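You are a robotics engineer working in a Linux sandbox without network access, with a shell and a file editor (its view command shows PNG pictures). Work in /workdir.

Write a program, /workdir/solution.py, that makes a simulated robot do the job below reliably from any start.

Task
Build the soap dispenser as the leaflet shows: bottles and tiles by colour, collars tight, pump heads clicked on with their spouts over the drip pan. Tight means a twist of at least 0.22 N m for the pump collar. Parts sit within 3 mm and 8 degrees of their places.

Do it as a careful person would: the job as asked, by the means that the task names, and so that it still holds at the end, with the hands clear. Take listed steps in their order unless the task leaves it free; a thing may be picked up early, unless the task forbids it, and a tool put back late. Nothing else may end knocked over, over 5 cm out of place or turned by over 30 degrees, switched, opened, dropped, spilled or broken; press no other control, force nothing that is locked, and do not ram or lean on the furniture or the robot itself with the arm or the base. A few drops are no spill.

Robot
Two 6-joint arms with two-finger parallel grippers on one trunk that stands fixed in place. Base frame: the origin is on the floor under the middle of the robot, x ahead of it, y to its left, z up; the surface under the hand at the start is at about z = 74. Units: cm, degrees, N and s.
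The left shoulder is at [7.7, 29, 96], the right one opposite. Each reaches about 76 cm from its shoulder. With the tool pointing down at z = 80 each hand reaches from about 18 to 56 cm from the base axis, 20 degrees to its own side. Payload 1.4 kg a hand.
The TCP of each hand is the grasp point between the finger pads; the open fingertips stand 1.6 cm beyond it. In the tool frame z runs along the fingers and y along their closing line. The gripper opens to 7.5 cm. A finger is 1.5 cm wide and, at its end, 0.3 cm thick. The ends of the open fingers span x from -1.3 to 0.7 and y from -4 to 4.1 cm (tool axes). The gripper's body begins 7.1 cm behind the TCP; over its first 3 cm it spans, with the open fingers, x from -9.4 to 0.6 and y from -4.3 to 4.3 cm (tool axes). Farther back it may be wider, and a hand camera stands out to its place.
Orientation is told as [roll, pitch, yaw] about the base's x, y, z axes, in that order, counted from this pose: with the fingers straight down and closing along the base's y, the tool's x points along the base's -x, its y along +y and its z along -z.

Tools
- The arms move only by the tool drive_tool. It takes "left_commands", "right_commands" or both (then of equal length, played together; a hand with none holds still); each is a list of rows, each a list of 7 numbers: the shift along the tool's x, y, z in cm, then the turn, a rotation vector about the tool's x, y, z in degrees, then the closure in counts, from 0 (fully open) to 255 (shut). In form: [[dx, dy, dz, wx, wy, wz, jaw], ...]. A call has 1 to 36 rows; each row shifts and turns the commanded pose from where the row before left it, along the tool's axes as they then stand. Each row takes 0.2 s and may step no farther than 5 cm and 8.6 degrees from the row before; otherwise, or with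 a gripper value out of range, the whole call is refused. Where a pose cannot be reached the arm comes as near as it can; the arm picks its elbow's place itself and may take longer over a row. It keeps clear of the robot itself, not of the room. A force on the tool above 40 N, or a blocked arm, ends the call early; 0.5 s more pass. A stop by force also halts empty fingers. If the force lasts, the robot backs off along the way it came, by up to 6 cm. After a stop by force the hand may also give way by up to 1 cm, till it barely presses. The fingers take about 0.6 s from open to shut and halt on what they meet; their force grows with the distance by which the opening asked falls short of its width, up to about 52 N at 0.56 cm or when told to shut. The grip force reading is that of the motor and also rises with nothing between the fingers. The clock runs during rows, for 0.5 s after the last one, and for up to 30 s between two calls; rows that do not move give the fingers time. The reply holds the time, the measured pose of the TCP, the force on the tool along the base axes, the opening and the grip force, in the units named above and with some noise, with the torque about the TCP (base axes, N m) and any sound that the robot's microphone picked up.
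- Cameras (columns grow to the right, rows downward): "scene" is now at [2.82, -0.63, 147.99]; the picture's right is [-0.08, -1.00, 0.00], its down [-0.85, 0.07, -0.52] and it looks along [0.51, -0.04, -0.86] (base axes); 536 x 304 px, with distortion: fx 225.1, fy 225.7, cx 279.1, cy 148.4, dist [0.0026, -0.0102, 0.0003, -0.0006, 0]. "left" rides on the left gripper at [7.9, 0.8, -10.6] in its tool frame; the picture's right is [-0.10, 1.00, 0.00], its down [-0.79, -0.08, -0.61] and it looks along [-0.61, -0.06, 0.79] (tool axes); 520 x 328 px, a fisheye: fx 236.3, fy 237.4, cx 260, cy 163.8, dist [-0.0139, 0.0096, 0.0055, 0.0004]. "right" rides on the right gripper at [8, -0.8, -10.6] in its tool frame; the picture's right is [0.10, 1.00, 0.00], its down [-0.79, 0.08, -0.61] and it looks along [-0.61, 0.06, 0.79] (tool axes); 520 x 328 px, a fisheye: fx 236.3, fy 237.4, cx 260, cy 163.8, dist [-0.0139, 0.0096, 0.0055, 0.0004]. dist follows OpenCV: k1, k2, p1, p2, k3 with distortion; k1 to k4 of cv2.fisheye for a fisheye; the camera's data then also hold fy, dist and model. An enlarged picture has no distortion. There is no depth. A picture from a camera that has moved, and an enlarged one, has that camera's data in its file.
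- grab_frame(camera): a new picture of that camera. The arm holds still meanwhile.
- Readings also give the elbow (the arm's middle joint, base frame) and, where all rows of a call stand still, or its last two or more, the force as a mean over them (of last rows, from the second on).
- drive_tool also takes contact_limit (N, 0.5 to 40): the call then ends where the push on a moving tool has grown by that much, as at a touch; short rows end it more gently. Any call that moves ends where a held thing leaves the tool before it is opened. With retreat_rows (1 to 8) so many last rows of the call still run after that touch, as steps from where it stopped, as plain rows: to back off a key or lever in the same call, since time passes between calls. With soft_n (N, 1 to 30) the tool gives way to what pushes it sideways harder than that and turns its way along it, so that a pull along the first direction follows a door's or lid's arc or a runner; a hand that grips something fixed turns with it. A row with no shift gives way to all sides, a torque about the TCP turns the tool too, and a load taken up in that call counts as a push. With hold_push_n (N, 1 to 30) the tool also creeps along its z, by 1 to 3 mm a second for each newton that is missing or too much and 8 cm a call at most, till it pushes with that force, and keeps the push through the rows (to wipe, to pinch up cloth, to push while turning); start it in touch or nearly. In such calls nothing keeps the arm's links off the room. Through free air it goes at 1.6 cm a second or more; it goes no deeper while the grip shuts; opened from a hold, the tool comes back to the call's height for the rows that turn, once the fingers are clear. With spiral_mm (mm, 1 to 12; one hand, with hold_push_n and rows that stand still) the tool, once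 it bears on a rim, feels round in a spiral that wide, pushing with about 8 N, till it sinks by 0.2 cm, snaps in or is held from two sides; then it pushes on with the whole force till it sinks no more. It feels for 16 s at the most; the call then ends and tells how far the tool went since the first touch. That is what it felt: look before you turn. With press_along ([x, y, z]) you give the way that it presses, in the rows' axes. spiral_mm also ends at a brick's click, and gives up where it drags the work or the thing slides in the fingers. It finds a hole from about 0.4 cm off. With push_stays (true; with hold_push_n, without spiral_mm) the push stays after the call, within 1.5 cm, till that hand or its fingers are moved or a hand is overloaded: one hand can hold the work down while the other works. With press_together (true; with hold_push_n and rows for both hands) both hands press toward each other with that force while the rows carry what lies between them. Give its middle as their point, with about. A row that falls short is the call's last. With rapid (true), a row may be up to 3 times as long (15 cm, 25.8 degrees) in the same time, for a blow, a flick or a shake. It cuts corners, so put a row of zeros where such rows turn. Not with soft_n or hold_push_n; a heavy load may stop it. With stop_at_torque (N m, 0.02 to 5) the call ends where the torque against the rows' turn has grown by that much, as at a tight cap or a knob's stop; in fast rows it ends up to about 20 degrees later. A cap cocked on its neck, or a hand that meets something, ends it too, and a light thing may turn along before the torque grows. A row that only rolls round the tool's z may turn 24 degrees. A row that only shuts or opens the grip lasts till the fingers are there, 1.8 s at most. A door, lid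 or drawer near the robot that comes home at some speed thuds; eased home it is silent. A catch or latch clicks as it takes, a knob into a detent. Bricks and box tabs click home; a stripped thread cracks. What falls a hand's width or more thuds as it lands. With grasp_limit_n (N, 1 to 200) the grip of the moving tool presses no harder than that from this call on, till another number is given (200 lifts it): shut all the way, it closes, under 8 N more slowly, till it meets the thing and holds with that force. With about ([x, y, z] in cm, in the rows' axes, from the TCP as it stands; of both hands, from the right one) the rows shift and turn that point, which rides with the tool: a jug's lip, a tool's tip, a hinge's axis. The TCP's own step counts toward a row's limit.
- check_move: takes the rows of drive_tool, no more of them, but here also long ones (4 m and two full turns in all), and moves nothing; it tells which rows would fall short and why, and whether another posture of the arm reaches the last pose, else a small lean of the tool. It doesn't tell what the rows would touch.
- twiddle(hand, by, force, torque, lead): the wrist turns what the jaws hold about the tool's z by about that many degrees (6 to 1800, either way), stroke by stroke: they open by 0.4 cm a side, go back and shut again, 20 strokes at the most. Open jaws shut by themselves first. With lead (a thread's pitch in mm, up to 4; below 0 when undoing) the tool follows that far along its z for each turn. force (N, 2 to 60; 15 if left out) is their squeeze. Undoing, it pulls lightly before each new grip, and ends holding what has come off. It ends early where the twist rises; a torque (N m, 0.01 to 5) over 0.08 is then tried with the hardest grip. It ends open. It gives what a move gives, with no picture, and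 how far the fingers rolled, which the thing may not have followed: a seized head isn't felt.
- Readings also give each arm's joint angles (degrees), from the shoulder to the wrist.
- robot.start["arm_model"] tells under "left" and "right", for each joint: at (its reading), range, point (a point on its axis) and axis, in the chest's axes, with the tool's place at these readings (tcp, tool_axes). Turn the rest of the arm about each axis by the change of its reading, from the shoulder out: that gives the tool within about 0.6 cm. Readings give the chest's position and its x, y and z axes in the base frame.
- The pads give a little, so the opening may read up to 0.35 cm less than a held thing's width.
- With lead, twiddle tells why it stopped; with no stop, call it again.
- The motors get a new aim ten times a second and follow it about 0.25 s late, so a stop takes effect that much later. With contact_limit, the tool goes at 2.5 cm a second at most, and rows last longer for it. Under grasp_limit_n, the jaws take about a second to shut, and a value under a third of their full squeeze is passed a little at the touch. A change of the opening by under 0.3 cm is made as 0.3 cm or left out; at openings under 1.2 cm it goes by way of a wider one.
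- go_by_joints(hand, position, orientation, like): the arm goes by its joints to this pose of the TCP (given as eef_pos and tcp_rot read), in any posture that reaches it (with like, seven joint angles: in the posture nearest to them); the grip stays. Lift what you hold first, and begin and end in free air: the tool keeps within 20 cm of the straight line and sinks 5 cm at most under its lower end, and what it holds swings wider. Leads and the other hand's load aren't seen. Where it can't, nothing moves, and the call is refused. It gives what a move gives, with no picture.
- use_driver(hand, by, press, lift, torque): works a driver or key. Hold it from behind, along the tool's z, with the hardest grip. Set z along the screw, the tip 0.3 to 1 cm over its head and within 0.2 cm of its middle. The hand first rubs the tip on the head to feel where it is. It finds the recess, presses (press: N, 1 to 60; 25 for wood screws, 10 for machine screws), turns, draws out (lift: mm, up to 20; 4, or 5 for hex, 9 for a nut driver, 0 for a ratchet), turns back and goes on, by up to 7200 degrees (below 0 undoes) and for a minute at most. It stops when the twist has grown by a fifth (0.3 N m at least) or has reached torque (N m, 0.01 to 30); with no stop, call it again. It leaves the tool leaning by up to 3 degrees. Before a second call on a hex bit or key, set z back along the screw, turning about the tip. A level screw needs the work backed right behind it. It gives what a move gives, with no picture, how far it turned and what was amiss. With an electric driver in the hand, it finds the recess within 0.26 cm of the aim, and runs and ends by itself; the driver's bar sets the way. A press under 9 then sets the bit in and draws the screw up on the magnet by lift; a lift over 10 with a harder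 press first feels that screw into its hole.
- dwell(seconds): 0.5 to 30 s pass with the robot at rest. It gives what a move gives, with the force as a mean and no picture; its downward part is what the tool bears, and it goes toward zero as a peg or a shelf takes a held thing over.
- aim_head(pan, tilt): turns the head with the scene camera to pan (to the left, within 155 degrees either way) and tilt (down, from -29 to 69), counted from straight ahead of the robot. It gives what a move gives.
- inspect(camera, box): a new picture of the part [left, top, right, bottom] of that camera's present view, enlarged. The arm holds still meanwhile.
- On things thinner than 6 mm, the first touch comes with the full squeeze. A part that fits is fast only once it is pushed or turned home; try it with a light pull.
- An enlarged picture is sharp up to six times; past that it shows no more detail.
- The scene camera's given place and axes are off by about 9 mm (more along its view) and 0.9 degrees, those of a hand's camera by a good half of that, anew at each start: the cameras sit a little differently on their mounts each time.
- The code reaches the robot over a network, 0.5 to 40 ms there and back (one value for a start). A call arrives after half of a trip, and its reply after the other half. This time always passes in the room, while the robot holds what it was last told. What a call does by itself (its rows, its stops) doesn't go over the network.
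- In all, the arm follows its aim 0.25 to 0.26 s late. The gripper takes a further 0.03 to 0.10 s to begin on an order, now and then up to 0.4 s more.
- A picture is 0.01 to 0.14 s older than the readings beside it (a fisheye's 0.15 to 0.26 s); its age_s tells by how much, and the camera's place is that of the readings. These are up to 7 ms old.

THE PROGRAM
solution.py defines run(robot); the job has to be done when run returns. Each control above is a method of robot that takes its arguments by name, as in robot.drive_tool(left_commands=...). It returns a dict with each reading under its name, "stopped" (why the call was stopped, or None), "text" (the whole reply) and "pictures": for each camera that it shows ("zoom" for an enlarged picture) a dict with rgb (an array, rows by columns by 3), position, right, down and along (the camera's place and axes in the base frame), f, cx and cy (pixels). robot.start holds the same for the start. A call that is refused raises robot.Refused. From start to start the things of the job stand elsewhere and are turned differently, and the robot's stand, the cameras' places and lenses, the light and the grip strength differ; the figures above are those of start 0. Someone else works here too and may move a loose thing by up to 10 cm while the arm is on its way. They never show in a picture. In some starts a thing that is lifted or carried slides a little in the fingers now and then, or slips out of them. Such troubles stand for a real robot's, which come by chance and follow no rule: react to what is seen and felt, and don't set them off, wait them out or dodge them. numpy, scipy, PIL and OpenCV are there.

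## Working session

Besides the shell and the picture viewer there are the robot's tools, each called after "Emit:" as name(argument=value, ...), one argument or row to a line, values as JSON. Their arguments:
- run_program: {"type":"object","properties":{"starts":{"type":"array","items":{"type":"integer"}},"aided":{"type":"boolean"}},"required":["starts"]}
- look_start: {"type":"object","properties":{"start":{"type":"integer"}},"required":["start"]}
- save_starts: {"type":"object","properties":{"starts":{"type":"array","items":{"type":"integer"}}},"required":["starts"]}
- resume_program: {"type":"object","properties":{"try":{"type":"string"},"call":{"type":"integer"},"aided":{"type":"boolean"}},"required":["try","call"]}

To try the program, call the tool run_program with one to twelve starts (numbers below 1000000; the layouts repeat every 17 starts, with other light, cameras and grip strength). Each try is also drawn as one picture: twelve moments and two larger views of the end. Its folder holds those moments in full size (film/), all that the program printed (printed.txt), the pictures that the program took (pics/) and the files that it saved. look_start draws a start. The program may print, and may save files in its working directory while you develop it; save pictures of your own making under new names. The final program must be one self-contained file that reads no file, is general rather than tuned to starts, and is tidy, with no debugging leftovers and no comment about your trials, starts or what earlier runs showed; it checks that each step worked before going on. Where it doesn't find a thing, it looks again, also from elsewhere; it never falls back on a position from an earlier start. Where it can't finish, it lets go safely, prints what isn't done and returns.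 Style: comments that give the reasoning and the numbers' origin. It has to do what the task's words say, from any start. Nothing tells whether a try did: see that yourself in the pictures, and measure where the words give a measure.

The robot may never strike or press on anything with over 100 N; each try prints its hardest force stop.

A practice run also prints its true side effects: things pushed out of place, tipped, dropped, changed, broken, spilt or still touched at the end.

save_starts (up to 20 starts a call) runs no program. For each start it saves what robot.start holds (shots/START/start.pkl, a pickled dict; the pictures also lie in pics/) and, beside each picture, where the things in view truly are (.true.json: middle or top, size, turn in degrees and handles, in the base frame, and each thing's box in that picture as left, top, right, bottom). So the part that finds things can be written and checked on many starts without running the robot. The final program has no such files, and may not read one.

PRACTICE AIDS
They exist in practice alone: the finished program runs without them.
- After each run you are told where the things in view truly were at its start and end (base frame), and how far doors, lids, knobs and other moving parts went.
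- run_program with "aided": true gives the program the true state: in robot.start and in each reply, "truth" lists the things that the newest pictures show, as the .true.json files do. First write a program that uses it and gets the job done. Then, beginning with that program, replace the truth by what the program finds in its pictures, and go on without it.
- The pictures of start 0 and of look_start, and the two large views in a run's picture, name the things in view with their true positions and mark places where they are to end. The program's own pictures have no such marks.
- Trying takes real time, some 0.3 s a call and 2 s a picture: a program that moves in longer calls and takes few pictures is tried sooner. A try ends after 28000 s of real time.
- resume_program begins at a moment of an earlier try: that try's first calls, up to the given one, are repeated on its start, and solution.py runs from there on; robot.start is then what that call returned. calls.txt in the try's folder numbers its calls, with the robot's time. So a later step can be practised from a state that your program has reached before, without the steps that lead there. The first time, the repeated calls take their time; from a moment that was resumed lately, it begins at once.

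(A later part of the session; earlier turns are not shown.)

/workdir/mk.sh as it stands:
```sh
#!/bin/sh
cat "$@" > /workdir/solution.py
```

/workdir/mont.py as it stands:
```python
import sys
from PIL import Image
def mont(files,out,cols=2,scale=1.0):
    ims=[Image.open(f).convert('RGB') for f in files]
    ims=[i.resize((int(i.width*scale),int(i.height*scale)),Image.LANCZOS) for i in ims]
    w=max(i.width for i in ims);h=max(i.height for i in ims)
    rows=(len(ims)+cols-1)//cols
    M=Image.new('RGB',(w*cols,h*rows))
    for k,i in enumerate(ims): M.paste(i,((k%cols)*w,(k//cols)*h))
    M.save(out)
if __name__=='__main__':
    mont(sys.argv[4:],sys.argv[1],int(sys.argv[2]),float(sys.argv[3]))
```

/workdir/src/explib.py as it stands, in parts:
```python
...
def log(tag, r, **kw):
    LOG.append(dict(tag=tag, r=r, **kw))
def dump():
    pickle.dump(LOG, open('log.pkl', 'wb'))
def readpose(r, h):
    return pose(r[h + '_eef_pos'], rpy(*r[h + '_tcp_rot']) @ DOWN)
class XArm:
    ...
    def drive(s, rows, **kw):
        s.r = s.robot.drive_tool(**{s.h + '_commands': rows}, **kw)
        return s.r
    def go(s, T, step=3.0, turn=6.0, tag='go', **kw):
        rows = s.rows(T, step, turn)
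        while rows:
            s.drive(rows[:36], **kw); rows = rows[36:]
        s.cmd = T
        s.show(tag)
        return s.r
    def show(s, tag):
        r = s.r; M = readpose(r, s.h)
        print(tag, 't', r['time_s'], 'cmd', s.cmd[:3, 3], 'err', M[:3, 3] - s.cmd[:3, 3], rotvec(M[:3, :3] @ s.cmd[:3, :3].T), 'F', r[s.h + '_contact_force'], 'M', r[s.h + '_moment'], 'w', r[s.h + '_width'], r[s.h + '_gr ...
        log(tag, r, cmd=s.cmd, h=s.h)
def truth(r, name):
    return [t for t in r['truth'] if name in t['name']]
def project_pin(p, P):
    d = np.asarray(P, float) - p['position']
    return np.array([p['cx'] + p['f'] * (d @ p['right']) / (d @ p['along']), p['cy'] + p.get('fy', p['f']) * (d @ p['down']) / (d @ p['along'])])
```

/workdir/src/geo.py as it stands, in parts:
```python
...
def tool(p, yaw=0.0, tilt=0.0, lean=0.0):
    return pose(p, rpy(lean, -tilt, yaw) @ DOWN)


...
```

```bash
cd /workdir; python3 - <<'E'
import pickle
L=pickle.load(open('runs/003_start10/log.pkl','rb'))
g=[l for l in L if l['tag']=='go']
print(g[-4]['r']['text']); print(g[-4]['r'].keys()); print(g[-4]['r']['pictures'].keys())
for l in L:
    if l['tag'] in('zoom','left'):
        for c,p in l['r']['pictures'].items(): print(l['tag'],c,l['r']['text'],p['rgb'].shape,p['f'],p['cx'],p['cy'],p['along'],p['right'],p['age_s'])
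E
P=runs/003_start10/pics; python3 mont.py tmp/a.png 2 1.5 $P/00{8,9}_zoom.png $P/01{0,1}_zoom.png; ls $P/*png; python3 mont.py tmp/b.png 3 1 $(ls $P/0[4-6]*png | head -12)
```

```text
time_s: 35.9
left_eef_pos: [38.94, -6.17, 90.34]
left_tcp_rot: [0.6, -7.7, -48.2]
left_contact_force: [0.2, 0.2, 1.5]
left_moment: [0.02, 0.0, 0.04]
left_width: 7.5
left_grasp_force: 0.0
left_joint angles: [47.9, 65.9, 0.0, 19.5, 86.9, 90.5, -0.3]
left_elbow: [23.51, 10.61, 106.8]
left hand out of reach, approached as far as the arm can: row 2 (row 2: joint 4 at its end (1 is at the shoulder); short by 0.4 cm and 2.0 degrees)
right_eef_pos: [28.06, -48.15, 100.16]
right_tcp_rot: [-0.2, -0.1, 0.0]
right_contact_force: [-0.2, -0.4, 0.6]
right_moment: [-0.05, 0.02, -0.01]
right_width: 7.5
right_grasp_force: 0.1
right_joint angles: [-34.4, 10.7, 0.0, 88.0, 81.2, 90.1, -34.3]
right_elbow: [11.7, -33.92, 121.9]
left joints allow a turn about the tool's z of: [120.0, -120.0]
chest position: [-0.01, 0.01, 95.99]
chest axes: [[1.0, 0.0, 0.0], [0.0, 1.0, 0.0], [0.0, 0.0, 1.0]]
head pan, tilt: [-12.6, 61.8]
dict_keys(['stopped', 'text', 'time_s', 'left_eef_pos', 'left_tcp_rot', 'left_contact_force', 'left_moment', 'left_width', 'left_grasp_force', 'left_joint angles', 'left_elbow', 'left hand out of reach, approached as far as the arm can', 'right_eef_pos', 'right_tcp_rot', 'right_contact_force', 'right_moment', 'right_width', 'right_grasp_force', 'right_joint angles', 'right_elbow', "left joints allow a turn about the tool's z of", 'chest position', 'chest axes', 'head pan, tilt', 'truth', 'pictures'])
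dict_keys([])
zoom zoom 8.09 times; it has an f, cx and cy of its own (306, 536, 3) 1928.8 404.4 134.3 [ 0.4613 -0.1027 -0.8813] [-0.2173 -0.9761  0.    ] 0.033
zoom zoom 8.07 times; it has an f, cx and cy of its own (306, 536, 3) 1924.5 119.2 190.1 [ 0.4613 -0.1027 -0.8813] [-0.2173 -0.9761  0.    ] 0.053
zoom zoom 8.07 times; it has an f, cx and cy of its own (306, 536, 3) 1924.5 354.4 -109.4 [ 0.4613 -0.1027 -0.8813] [-0.2174 -0.9761  0.    ] 0.03
zoom zoom 8.09 times; it has an f, cx and cy of its own (306, 536, 3) 1928.8 59.0 -47.9 [ 0.4613 -0.1027 -0.8813] [-0.2174 -0.9761  0.    ] 0.04
left left taken (328, 520, 3) 236.3 260.0 163.8 [ 0.841  -0.0684 -0.5366] [0.0978 0.9949 0.0265] 0.202
zoom zoom 1.65 times; it has an f, cx and cy of its own (520, 520, 3) 389.9 259.8 306.5 [ 0.8411 -0.0685 -0.5366] [0.0979 0.9949 0.0264] 0.188
left left taken (328, 520, 3) 236.3 260.0 163.8 [ 0.9514 -0.0612 -0.3019] [0.081  0.9953 0.0533] 0.189
zoom zoom 1.65 times; it has an f, cx and cy of its own (520, 520, 3) 389.9 259.8 306.5 [ 0.9514 -0.0611 -0.302 ] [0.081  0.9953 0.0533] 0.199
left left taken (328, 520, 3) 236.3 260.0 163.8 [ 0.9514 -0.0656 -0.3007] [0.0853 0.995  0.0528] 0.177
zoom zoom 1.65 times; it has an f, cx and cy of its own (520, 520, 3) 389.9 259.8 306.5 [ 0.9514 -0.0656 -0.3007] [0.0853 0.995  0.0528] 0.177
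left left taken (328, 520, 3) 236.3 260.0 163.8 [ 0.5276 -0.5173 -0.6738] [0.7114 0.7026 0.0176] 0.181
zoom zoom 1.65 times; it has an f, cx and cy of its own (520, 520, 3) 389.9 259.8 306.5 [ 0.5276 -0.5172 -0.6739] [0.7113 0.7026 0.0176] 0.191
left left taken (328, 520, 3) 236.3 260.0 163.8 [ 0.434  -0.5639 -0.7027] [0.8056 0.5921 0.0224] 0.18
zoom zoom 1.65 times; it has an f, cx and cy of its own (520, 520, 3) 389.9 259.8 306.5 [ 0.434  -0.5638 -0.7027] [0.8056 0.5921 0.0224] 0.2
left left taken (328, 520, 3) 236.3 260.0 163.8 [ 0.6828 -0.1103 -0.7223] [ 0.0712  0.9939 -0.0845] 0.172
zoom zoom 1.65 times; it has an f, cx and cy of its own (520, 520, 3) 389.9 259.8 306.5 [ 0.6829 -0.1105 -0.7221] [ 0.0713  0.9938 -0.0848] 0.182
left left taken (328, 520, 3) 236.3 260.0 163.8 [ 0.9912 -0.0525 -0.1214] [ 0.0494  0.9984 -0.0281] 0.195
zoom zoom 1.65 times; it has an f, cx and cy of its own (520, 520, 3) 389.9 259.8 306.5 [ 0.9912 -0.0526 -0.1214] [ 0.0495  0.9984 -0.0281] 0.172
left left taken (328, 520, 3) 236.3 260.0 163.8 [ 0.6533  0.3874 -0.6505] [-0.5854  0.8034 -0.1094] 0.177
zoom zoom 1.65 times; it has an f, cx and cy of its own (520, 520, 3) 389.9 259.8 306.5 [ 0.6534  0.3874 -0.6503] [-0.5853  0.8035 -0.1094] 0.197
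runs/003_start10/pics/000_left.png
runs/003_start10/pics/000_right.png
runs/003_start10/pics/000_scene.png
runs/003_start10/pics/007_scene.png
runs/003_start10/pics/008_zoom.png
runs/003_start10/pics/009_zoom.png
runs/003_start10/pics/010_zoom.png
runs/003_start10/pics/011_zoom.png
runs/003_start10/pics/042_left.png
runs/003_start10/pics/043_zoom.png
runs/003_start10/pics/045_left.png
runs/003_start10/pics/046_zoom.png
runs/003_start10/pics/048_left.png
runs/003_start10/pics/049_zoom.png
runs/003_start10/pics/052_left.png
runs/003_start10/pics/053_zoom.png
runs/003_start10/pics/055_left.png
runs/003_start10/pics/056_zoom.png
runs/003_start10/pics/058_left.png
runs/003_start10/pics/059_zoom.png
runs/003_start10/pics/062_left.png
runs/003_start10/pics/063_zoom.png
runs/003_start10/pics/065_left.png
runs/003_start10/pics/066_zoom.png
```

View /workdir/tmp/a.png

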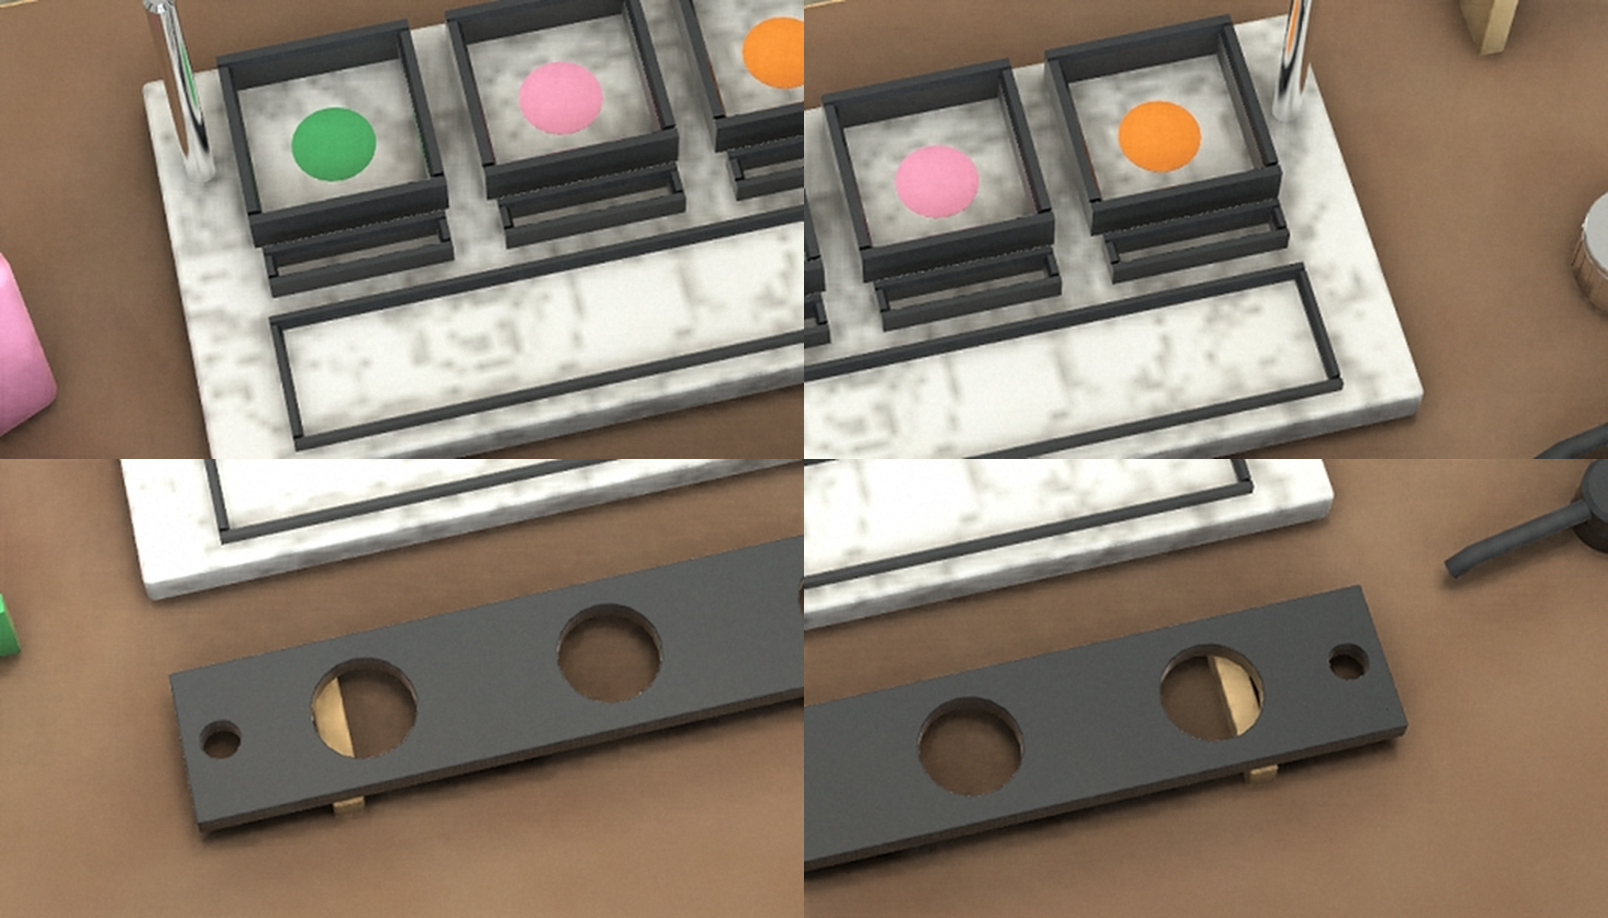

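View /workdir/tmp/b.png

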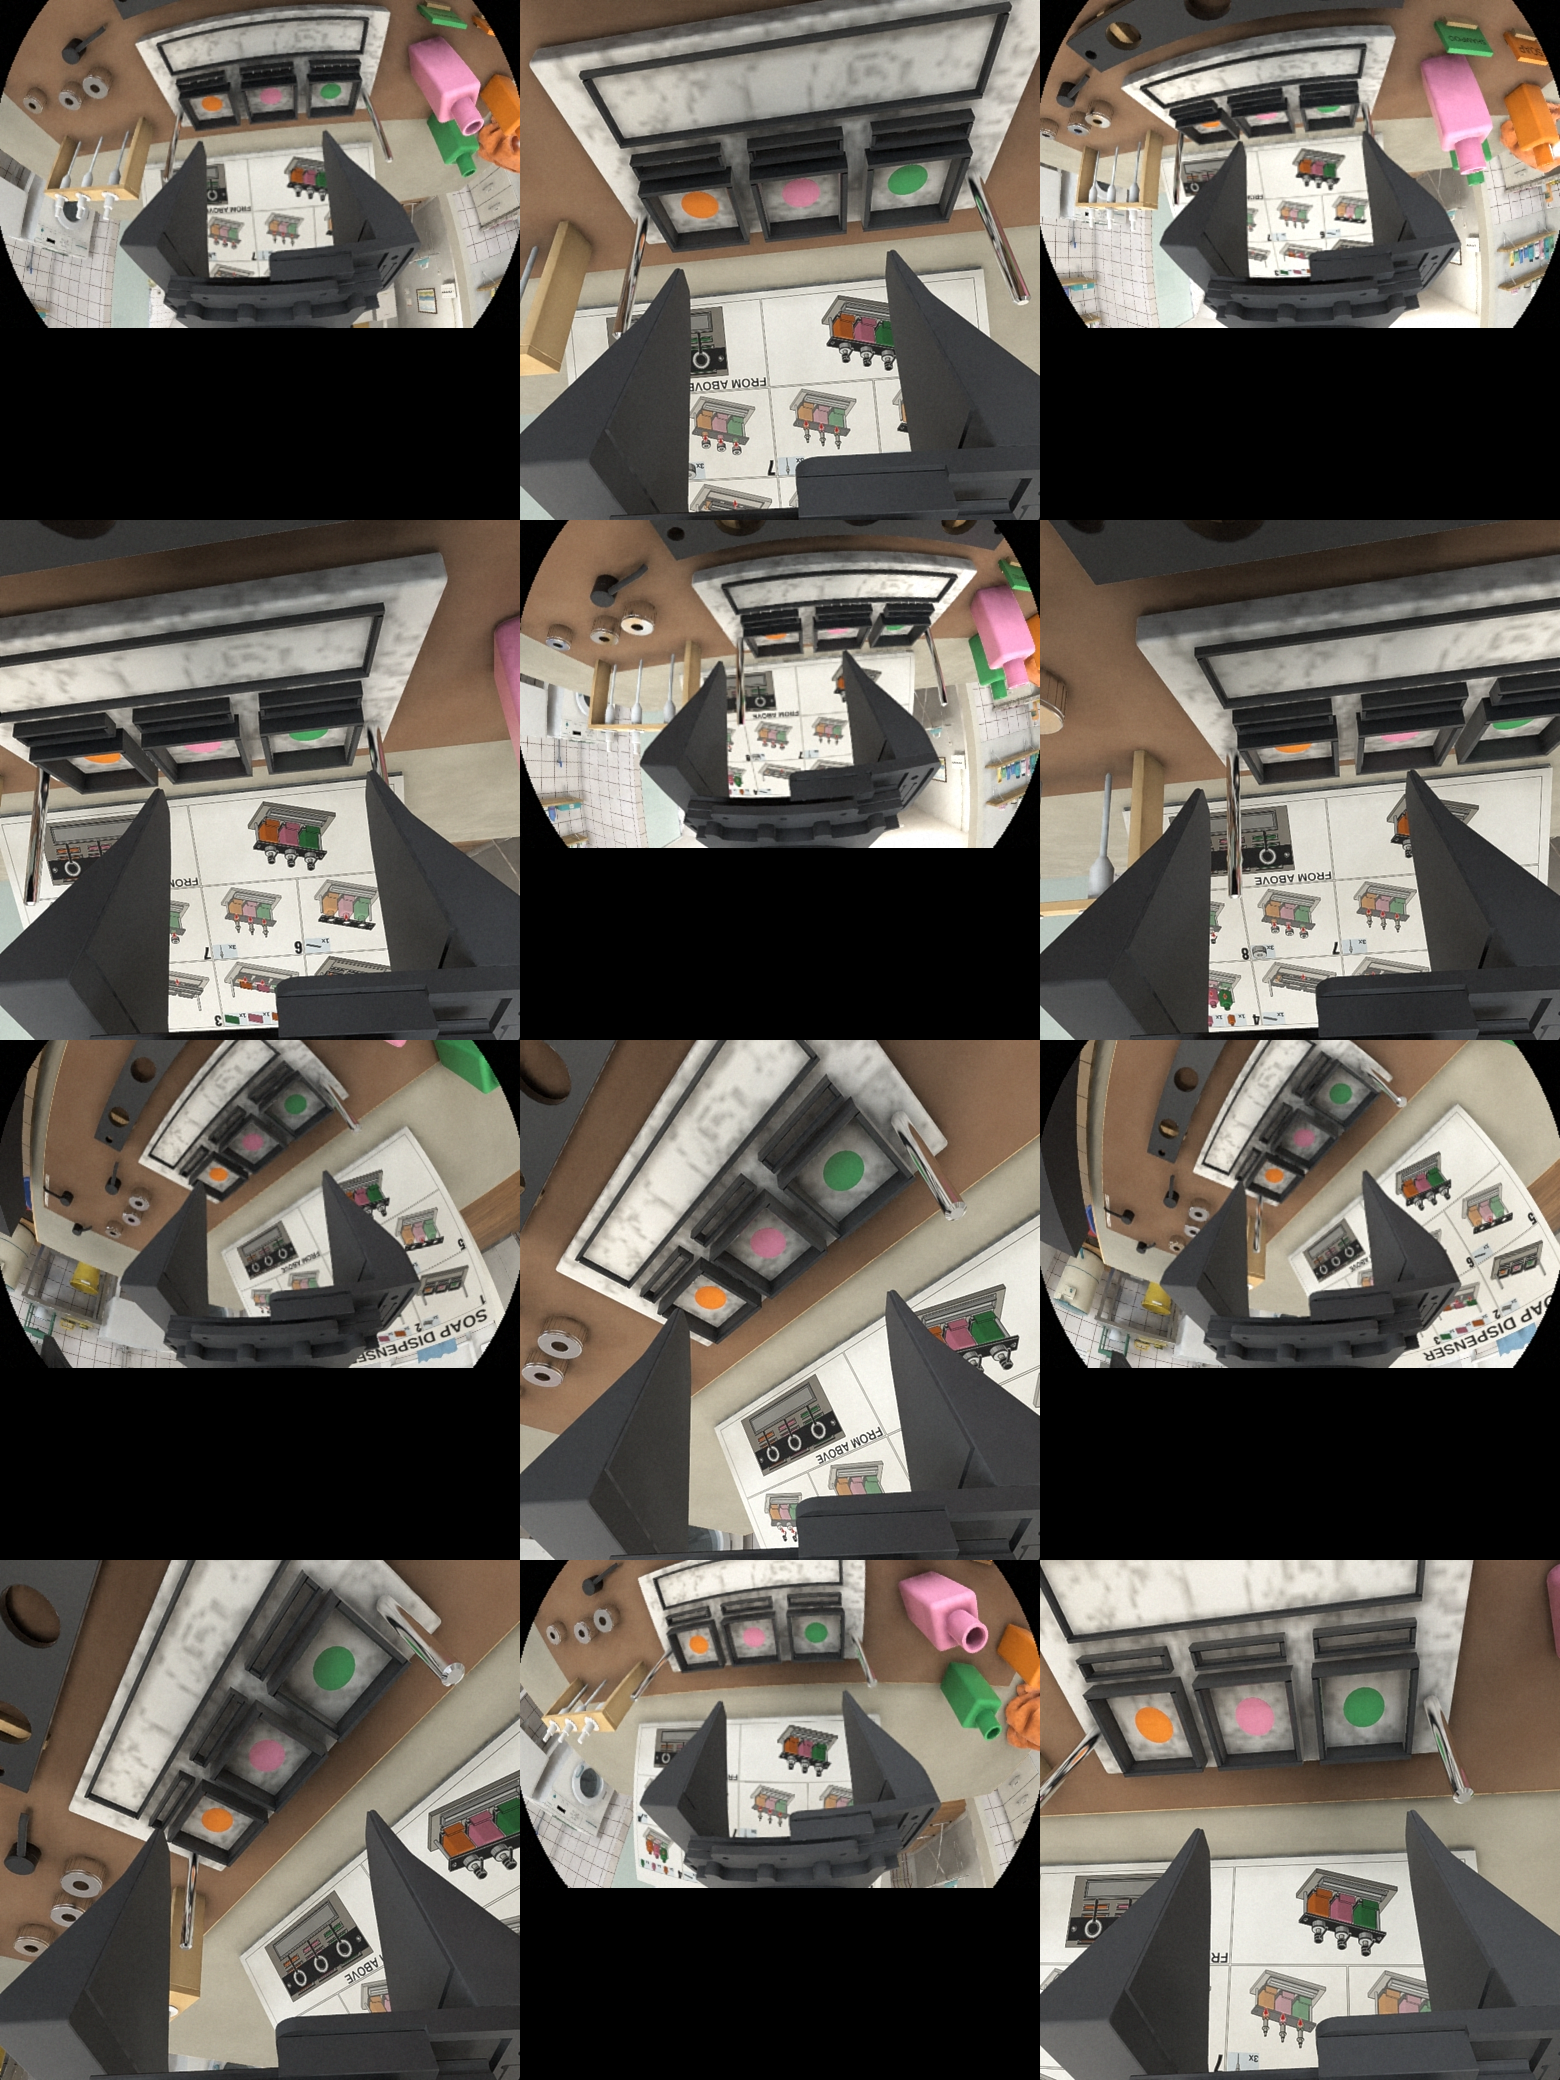

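```bash
cd /workdir
python3 - <<'E'
import re
s=open('src/explib.py').read()
s=s.replace("""    def go(s, T, step=3.0, turn=6.0, tag='go', **kw):
""","""    def go(s, T, step=3.0, turn=6.0, tag='go', **kw):
        s.cmd = readpose(s.r, s.h)
""")
s+='''
def project_any(p, P):
    d = np.asarray(P, float) - p['position']
    x, y, z = d @ p['right'], d @ p['down'], d @ p['along']
    if p.get('model') == 'fisheye':
        r = math.hypot(x, y); t = math.atan2(r, z)
        return np.array([p['cx'] + p['f'] * t * x / r, p['cy'] + p['fy'] * t * y / r])
    return project_pin(p, P)
def zoom_at(robot, cam, p, P, half, tag='zoom'):
    u = project_any(p, P); H, W = p['rgb'].shape[:2]
    hv = half * (0.57 if cam == 'scene' else 1)
    box = [float(max(0, u[0]-half)), float(max(0, u[1]-hv)), float(min(W, u[0]+half)), float(min(H, u[1]+hv))]
    try:
        r = robot.inspect(camera=cam, box=box); log(tag, r, cam=cam, box=box); return r
    except robot.Refused as e: print('refused', box, e)
'''
open('src/explib.py','w').write(s)
E
cat > tmp/e2.py <<'E'
def run(robot):
    log('start', robot.start)
    L, R = XArm(robot, 'left'), XArm(robot, 'right')
    Y = np.array(truth(robot.start, 'yoke')[0]['centre'])
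    B = Y + [11, 0, 0]
    L.go(tool((30, 45, 100), 0, 0)); R.go(tool((28, -48, 100), 0, 0))
    sc = robot.grab_frame(camera='scene'); log('scene', sc)
    p = sc['pictures']['scene']
    for P in (B, (45.5,-36,83), (36,-35,76), (28,-33,76), (32.5,15,76), (42,15,80), (23,20,76)):
        zoom_at(robot, 'scene', p, P, 44)
    def look(A, T, *targets):
        A.go(T)
        r = robot.grab_frame(camera=A.h); log('hand', r, cam=A.h)
        for P, half in targets: zoom_at(robot, A.h, r['pictures'][A.h], P, half)
    R.go(tool((36, -36, 100), 0, 30))
    look(R, tool((40, -36, 88), 0, 45), ((45.5,-36,83), 90), ((45.5,-36,87), 40))
    look(R, tool((40, -36, 94), 0, 30), ((45.5,-36,87), 40))
    look(R, tool((36, -32, 81), 0, 35), ((36,-32,76), 50), ((30.7,-27.2,76), 50))
    look(R, tool((36, -32, 84), 0, 0), ((36,-32,76), 50), ((30.7,-27.2,76), 50))
    look(R, tool((24, -39, 81), 0, 30), ((21.5,-39.3,76), 60))
    look(R, tool((27, -27, 80), 0, 35), ((30.7,-27.2,76), 50))
    R.go(tool((30, -25, 95), 0, 20))
    look(R, tool((40, -16, 90), 30, 10), (B + [2,-6,0], 60), (B, 100))
    look(R, tool((42, -12, 92), 75, 0), (B + [2,-6,0], 60), (B, 100))
    R.go(tool((30, -12, 95), 70, 30))
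    look(R, tool((35, -17, 82), 75, 35), (B + [0,-6,0], 60), (B + [2,-10,7], 40))
    R.go(tool((30, -25, 97), 60, 30))
    R.go(tool((28, -48, 100), 0, 0))
    L.go(tool((30, 15, 95), 0, 30))
    look(L, tool((29, 15, 81), 0, 35), ((32.5,15.2,76), 50), ((38.3,8.3,81), 70))
    look(L, tool((36, 15, 91), 0, 0), ((32.5,15.2,76), 40), ((38.3,8.3,83), 60))
    look(L, tool((26, 20, 84), -60, 20), ((23,20,76), 100), ((32.5,15.2,76), 50))
    L.go(tool((30, 10, 97), 0, 20))
    look(L, tool((40, -4, 92), -20, 10), (B + [0,6,0], 60), (B, 100))
    # the grippers, seen from the head and from each other
    L.go(tool((36, 8, 105), -90, 45)); R.go(tool((42, -14, 108), 45, 50))
    for jaw in (0, 255):
        L.jaw = jaw; L.drive([[0,0,0,0,0,0,jaw]]*3); L.show('jaw')
        sc = robot.grab_frame(camera='scene'); log('scene', sc)
        zoom_at(robot, 'scene', sc['pictures']['scene'], (36, 12, 108), 80)
        r = robot.grab_frame(camera='right'); log('hand', r, cam='right')
        zoom_at(robot, 'right', r['pictures']['right'], (36, 12, 108), 90)
        log('zoom', robot.inspect(camera='left', box=[160,90,360,290]), cam='left')
    dump()
E
./mk.sh src/geo.py src/explib.py tmp/e2.py
```

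```text
(no output)
```

Emit:
run_program(
  starts=[10],
  aided=true,
)

```text
start 10: the program ran to its end; ended at 53 s after 80 calls; force stops 0; side effects: none; picture: runs/004_start10/film.png
truly, at the start (base frame, cm): green refill bottle middle [48.9, 16.4, 80.2], turned -94.0 degrees; green name tile middle [32.5, 7.4, 76.4], turned -90.0 degrees; pump insert middle [45.5, -30.5, 82.1], turned -90.0 degrees; pink refill bottle middle [38.3, 8.3, 80.2], turned -66.0 degrees; pink name tile middle [32.5, 23.0, 76.4], turned -90.0 degrees; pump insert middle [45.5, -36.0, 82.1], turned -90.0 degrees; orange refill bottle middle [42.3, 24.5, 80.2], turned 86.0 degrees; orange name tile middle [32.5, 15.2, 76.4], turned -90.0 degrees; pump insert middle [45.5, -41.5, 82.1], turned -90.0 degrees; black yoke middle [28.0, -10.0, 76.2], turned -90.0 degrees; steel drip pan middle [23.1, 20.0, 75.6], turned -85.0 degrees; pump collar middle [36.0, -29.0, 75.9], turned -90.0 degrees; pump head middle [30.7, -27.2, 75.8], turned -171.0 degrees; pump collar middle [36.4, -34.3, 75.9], turned -19.0 degrees; pump head middle [21.5, -39.3, 75.8], turned -88.0 degrees; pump collar middle [34.6, -41.7, 75.9], turned -155.0 degrees
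truly, at the end (base frame, cm): green refill bottle middle [48.9, 16.4, 80.2], turned -94.0 degrees; green name tile middle [32.5, 7.4, 76.4], turned -90.0 degrees; pump insert middle [45.5, -30.5, 82.1], turned -90.0 degrees; pink refill bottle middle [38.3, 8.3, 80.2], turned -66.0 degrees; pink name tile middle [32.5, 23.0, 76.4], turned -90.0 degrees; pump insert middle [45.5, -36.0, 82.1], turned -90.0 degrees; orange refill bottle middle [42.3, 24.5, 80.2], turned 86.0 degrees; orange name tile middle [32.5, 15.2, 76.4], turned -90.0 degrees; pump insert middle [45.5, -41.5, 82.1], turned -90.0 degrees; black yoke middle [28.0, -10.0, 76.2], turned -90.0 degrees; steel drip pan middle [23.1, 20.0, 75.6], turned -85.0 degrees; pump collar middle [36.0, -29.0, 75.9], turned -90.0 degrees; pump head middle [30.7, -27.2, 75.8], turned -171.0 degrees; pump collar middle [36.4, -34.3, 75.9], turned -19.0 degrees; pump head middle [21.5, -39.3, 75.8], turned -88.0 degrees; pump collar middle [34.6, -41.7, 75.9], turned -155.0 degrees
.02, -0.02] w 7.5 0.0 None
go t 15.5 cmd [ 24. -39.  81.] err [0.43 0.41 0.01] [-0.09  1.8  -0.05] F [4.1, -0.8, 0.5] M [-0.02, 0.05, -0.08] w 7.5 0.1 None
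go t 16.3 cmd [ 27. -27.  80.] err [ -2.47 -11.51   1.01] [-0.27  6.4   0.14] F [1.2, -1.1, -0.2] M [-0.01, 0.01, 0.02] w 7.5 0.1 None
go t 18.2 cmd [ 30. -25.  95.] err [ 0.05 -0.02  0.19] [ 0.38 -0.2  -0.06] F [-2.9, -0.7, -3.9] M [0.02, -0.03, 0.04] w 7.5 0.1 None
go t 20.0 cmd [ 40. -16.  90.] err [ 0.04 -0.04 -0.08] [-0.12 -0.18 -0.53] F [-6.2, -2.6, -1.8] M [-0.03, -0.08, -0.03] w 7.5 0.1 None
go t 22.3 cmd [ 42. -12.  92.] err [ 0.04  0.04 -0.03] [0.17 0.26 0.  ] F [-7.8, -5.0, -1.5] M [0.06, -0.01, 0.0] w 7.5 0.1 None
go t 24.1 cmd [ 30. -12.  95.] err [-0.01 -0.08 -0.2 ] [-0.75  0.27  0.5 ] F [4.0, 0.5, 1.4] M [-0.05, -0.02, 0.03] w 7.5 0.1 None
go t 25.6 cmd [ 35. -17.  82.] err [-0.01  0.18  0.13] [ 0.44 -0.29 -0.22] F [-0.3, -0.5, 2.5] M [-0.05, 0.06, -0.06] w 7.5 0.0 None
go t 27.3 cmd [ 30. -25.  97.] err [ 0.19 -0.19 -0.03] [ 0.09 -0.05 -0.  ] F [-1.8, -0.1, -2.0] M [-0.04, -0.03, -0.06] w 7.5 0.1 None
go t 30.2 cmd [ 28. -48. 100.] err [-0.06  0.3   0.09] [-0.1 -0.   0.3] F [-4.9, 2.6, -3.1] M [0.04, -0.04, 0.04] w 7.5 0.1 None
go t 33.0 cmd [30. 15. 95.] err [0.08 0.03 0.15] [-0.17  0.   -0.2 ] F [-0.4, 1.1, 1.4] M [0.0, 0.05, -0.09] w 7.5 0.2 None
go t 34.5 cmd [29. 15. 81.] err [ 0.11 -0.17  1.51] [-0.41  0.5   0.11] F [-0.2, 0.2, 3.7] M [0.05, 0.06, 0.04] w 7.5 0.1 None
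go t 36.2 cmd [36. 15. 91.] err [-0.06  0.2  -0.03] [0.4 0.  0.4] F [-5.9, 2.4, -2.1] M [0.06, -0.07, 0.02] w 7.5 0.0 None
go t 39.0 cmd [26. 20. 84.] err [ 0.21  0.07 -0.15] [ 0.13 -0.03 -0.37] F [2.9, -1.0, -0.2] M [0.01, 0.07, 0.08] w 7.5 0.1 None
go t 41.9 cmd [30. 10. 97.] err [-0.1   0.03  0.03] [-0.19 -0.2  -0.37] F [3.5, -2.1, 2.4] M [-0.02, 0.03, -0.08] w 7.5 0.0 None
go t 43.8 cmd [40. -4. 92.] err [0.21 0.09 0.05] [-0.03 -0.09  0.6 ] F [-7.1, 6.9, -3.1] M [0.0, -0.08, 0.03] w 7.5 0.0 None
go t 46.9 cmd [ 36.   8. 105.] err [ 0.1   0.05 -0.06] [ 0.3   0.21 -0.21] F [3.6, -2.0, 1.4] M [0.04, 0.0, 0.11] w 7.5 0.2 None
go t 50.0 cmd [ 42. -14. 108.] err [ 0.13 -0.19  0.02] [-0.12  0.03 -0.28] F [-1.1, -1.5, 0.0] M [-0.01, 0.05, 0.01] w 7.5 0.0 None
jaw t 51.2 cmd [ 36.   8. 105.] err [ 0.1   0.05 -0.07] [ 0.3   0.28 -0.28] F [1.0, -0.3, 0.3] M [0.02, -0.02, 0.02] w 7.5 0.1 None
jaw t 52.8 cmd [ 36.   8. 105.] err [ 0.06  0.08 -0.08] [ 0.2   0.5  -0.19] F [-0.6, -0.3, -0.8] M [0.0, -0.01, -0.02] w 0.0 39.5 None
```

```bash
cd /workdir; P=runs/004_start10/pics; ls $P/*png | xargs -n1 basename | tr '\n' ' '; python3 mont.py tmp/a.png 3 1 $(ls $P/*zoom.png | sed -n 8,19p)
```

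```text
000_left.png 000_right.png 000_scene.png 004_scene.png 005_zoom.png 006_zoom.png 007_zoom.png 008_zoom.png 009_zoom.png 010_zoom.png 011_zoom.png 014_right.png 015_zoom.png 016_zoom.png 018_right.png 019_zoom.png 022_right.png 023_zoom.png 024_zoom.png 026_right.png 027_zoom.png 028_zoom.png 030_right.png 031_zoom.png 033_right.png 034_zoom.png 038_right.png 039_zoom.png 040_zoom.png 042_right.png 043_zoom.png 044_zoom.png 048_right.png 049_zoom.png 050_zoom.png 056_left.png 057_zoom.png 058_zoom.png 061_left.png 062_zoom.png 063_zoom.png 065_left.png 066_zoom.png 067_zoom.png 071_left.png 072_zoom.png 073_zoom.png 078_scene.png 079_zoom.png 080_right.png 081_zoom.png 082_zoom.png 084_scene.png 085_zoom.png 086_right.png 087_zoom.png 088_zoom.png 
```

View /workdir/tmp/a.png

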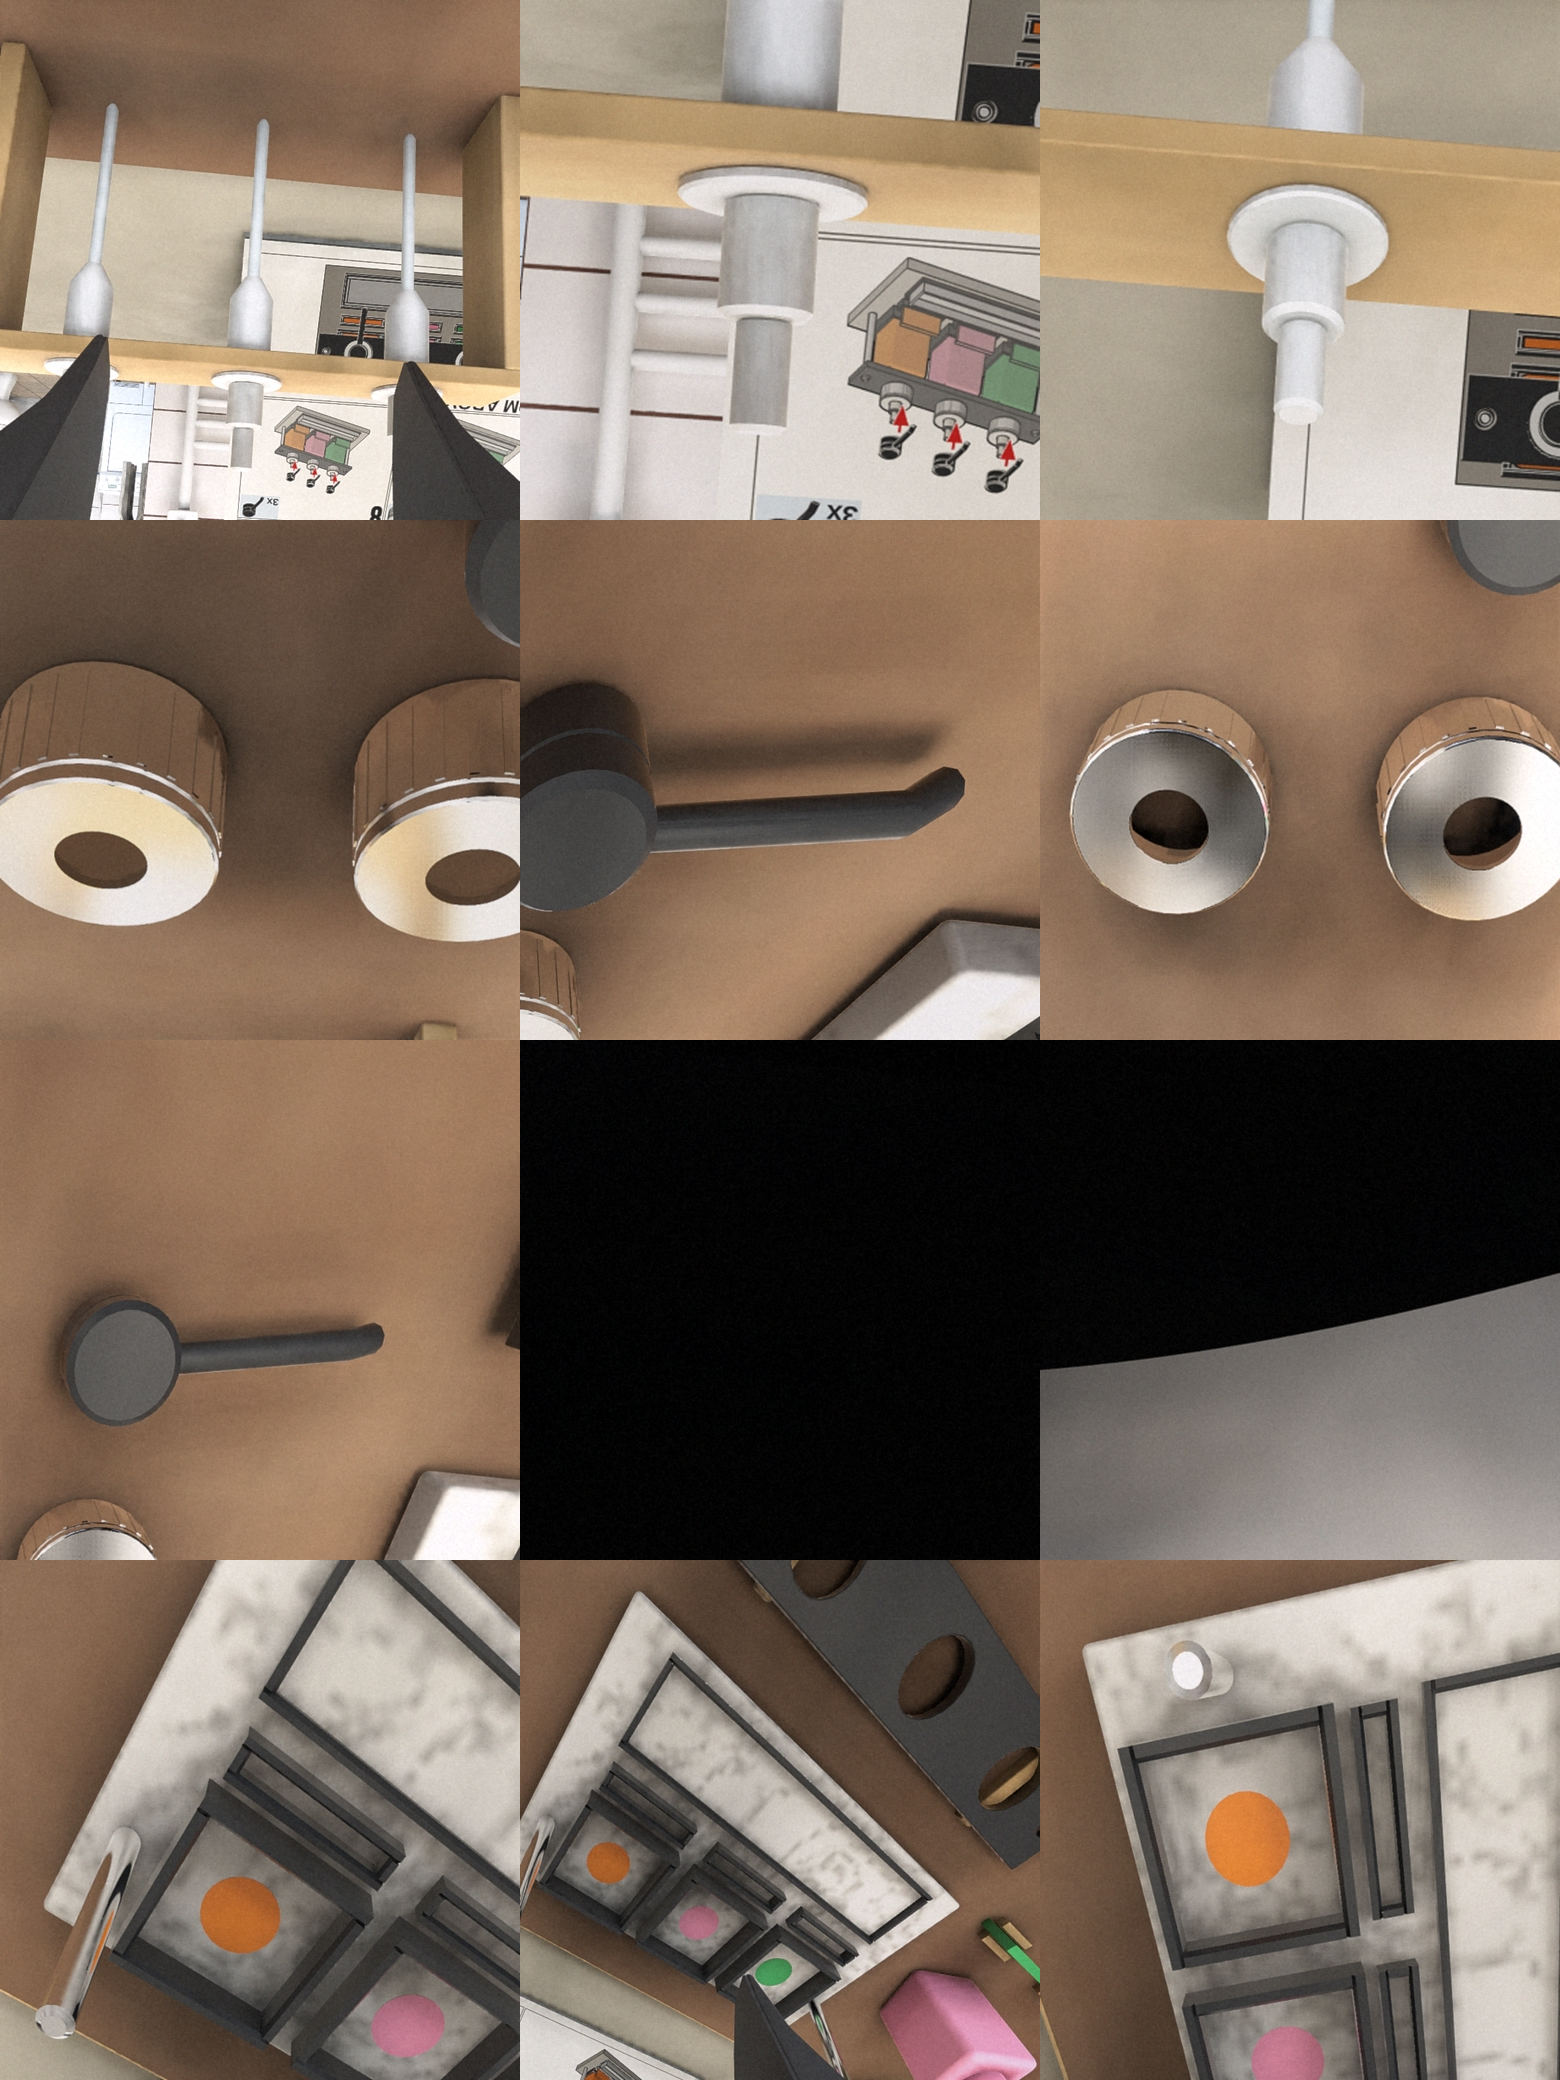

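```bash
cd /workdir; python3 - <<'E'
import pickle
L=pickle.load(open('runs/004_start10/log.pkl','rb'))
for l in L:
    if l['tag']=='go':
        for t in l['r']['text'].split('\n'):
            if 'reach' in t or 'short' in t or 'clear' in t: print(l['cmd'][:3,3],t, l['r'][l['h']+'_joint angles'])
E
P=runs/004_start10/pics; python3 mont.py tmp/a.png 3 1 $P/0{49,50,57,58,63,66,81,87,88}_zoom.png; python3 mont.py tmp/b.png 2 1.4 $P/0{79,85}_zoom.png
```

```text
[ 24. -39.  81.] right hand out of reach, approached as far as the arm can: row 6 (row 6: the arm would meet the robot's body; short by 0.6 cm and 1.0 degrees) [-30.6, -15.3, 0.0, 161.4, 8.9, 76.2, -27.5]
[ 27. -27.  80.] right hand out of reach, approached as far as the arm can: row 1 (row 1: the arm would meet the robot's body; short by 2.9 cm and 2.0 degrees) [-30.3, -15.5, 0.0, 161.6, 8.6, 76.2, -27.4]
[29. 15. 81.] left hand out of reach, approached as far as the arm can: row 5 (row 5: the arm would meet the robot's body; short by 1.4 cm and 1.0 degrees) [40.9, -2.2, 0.0, 148.7, 5.9, 111.5, 35.8]
```

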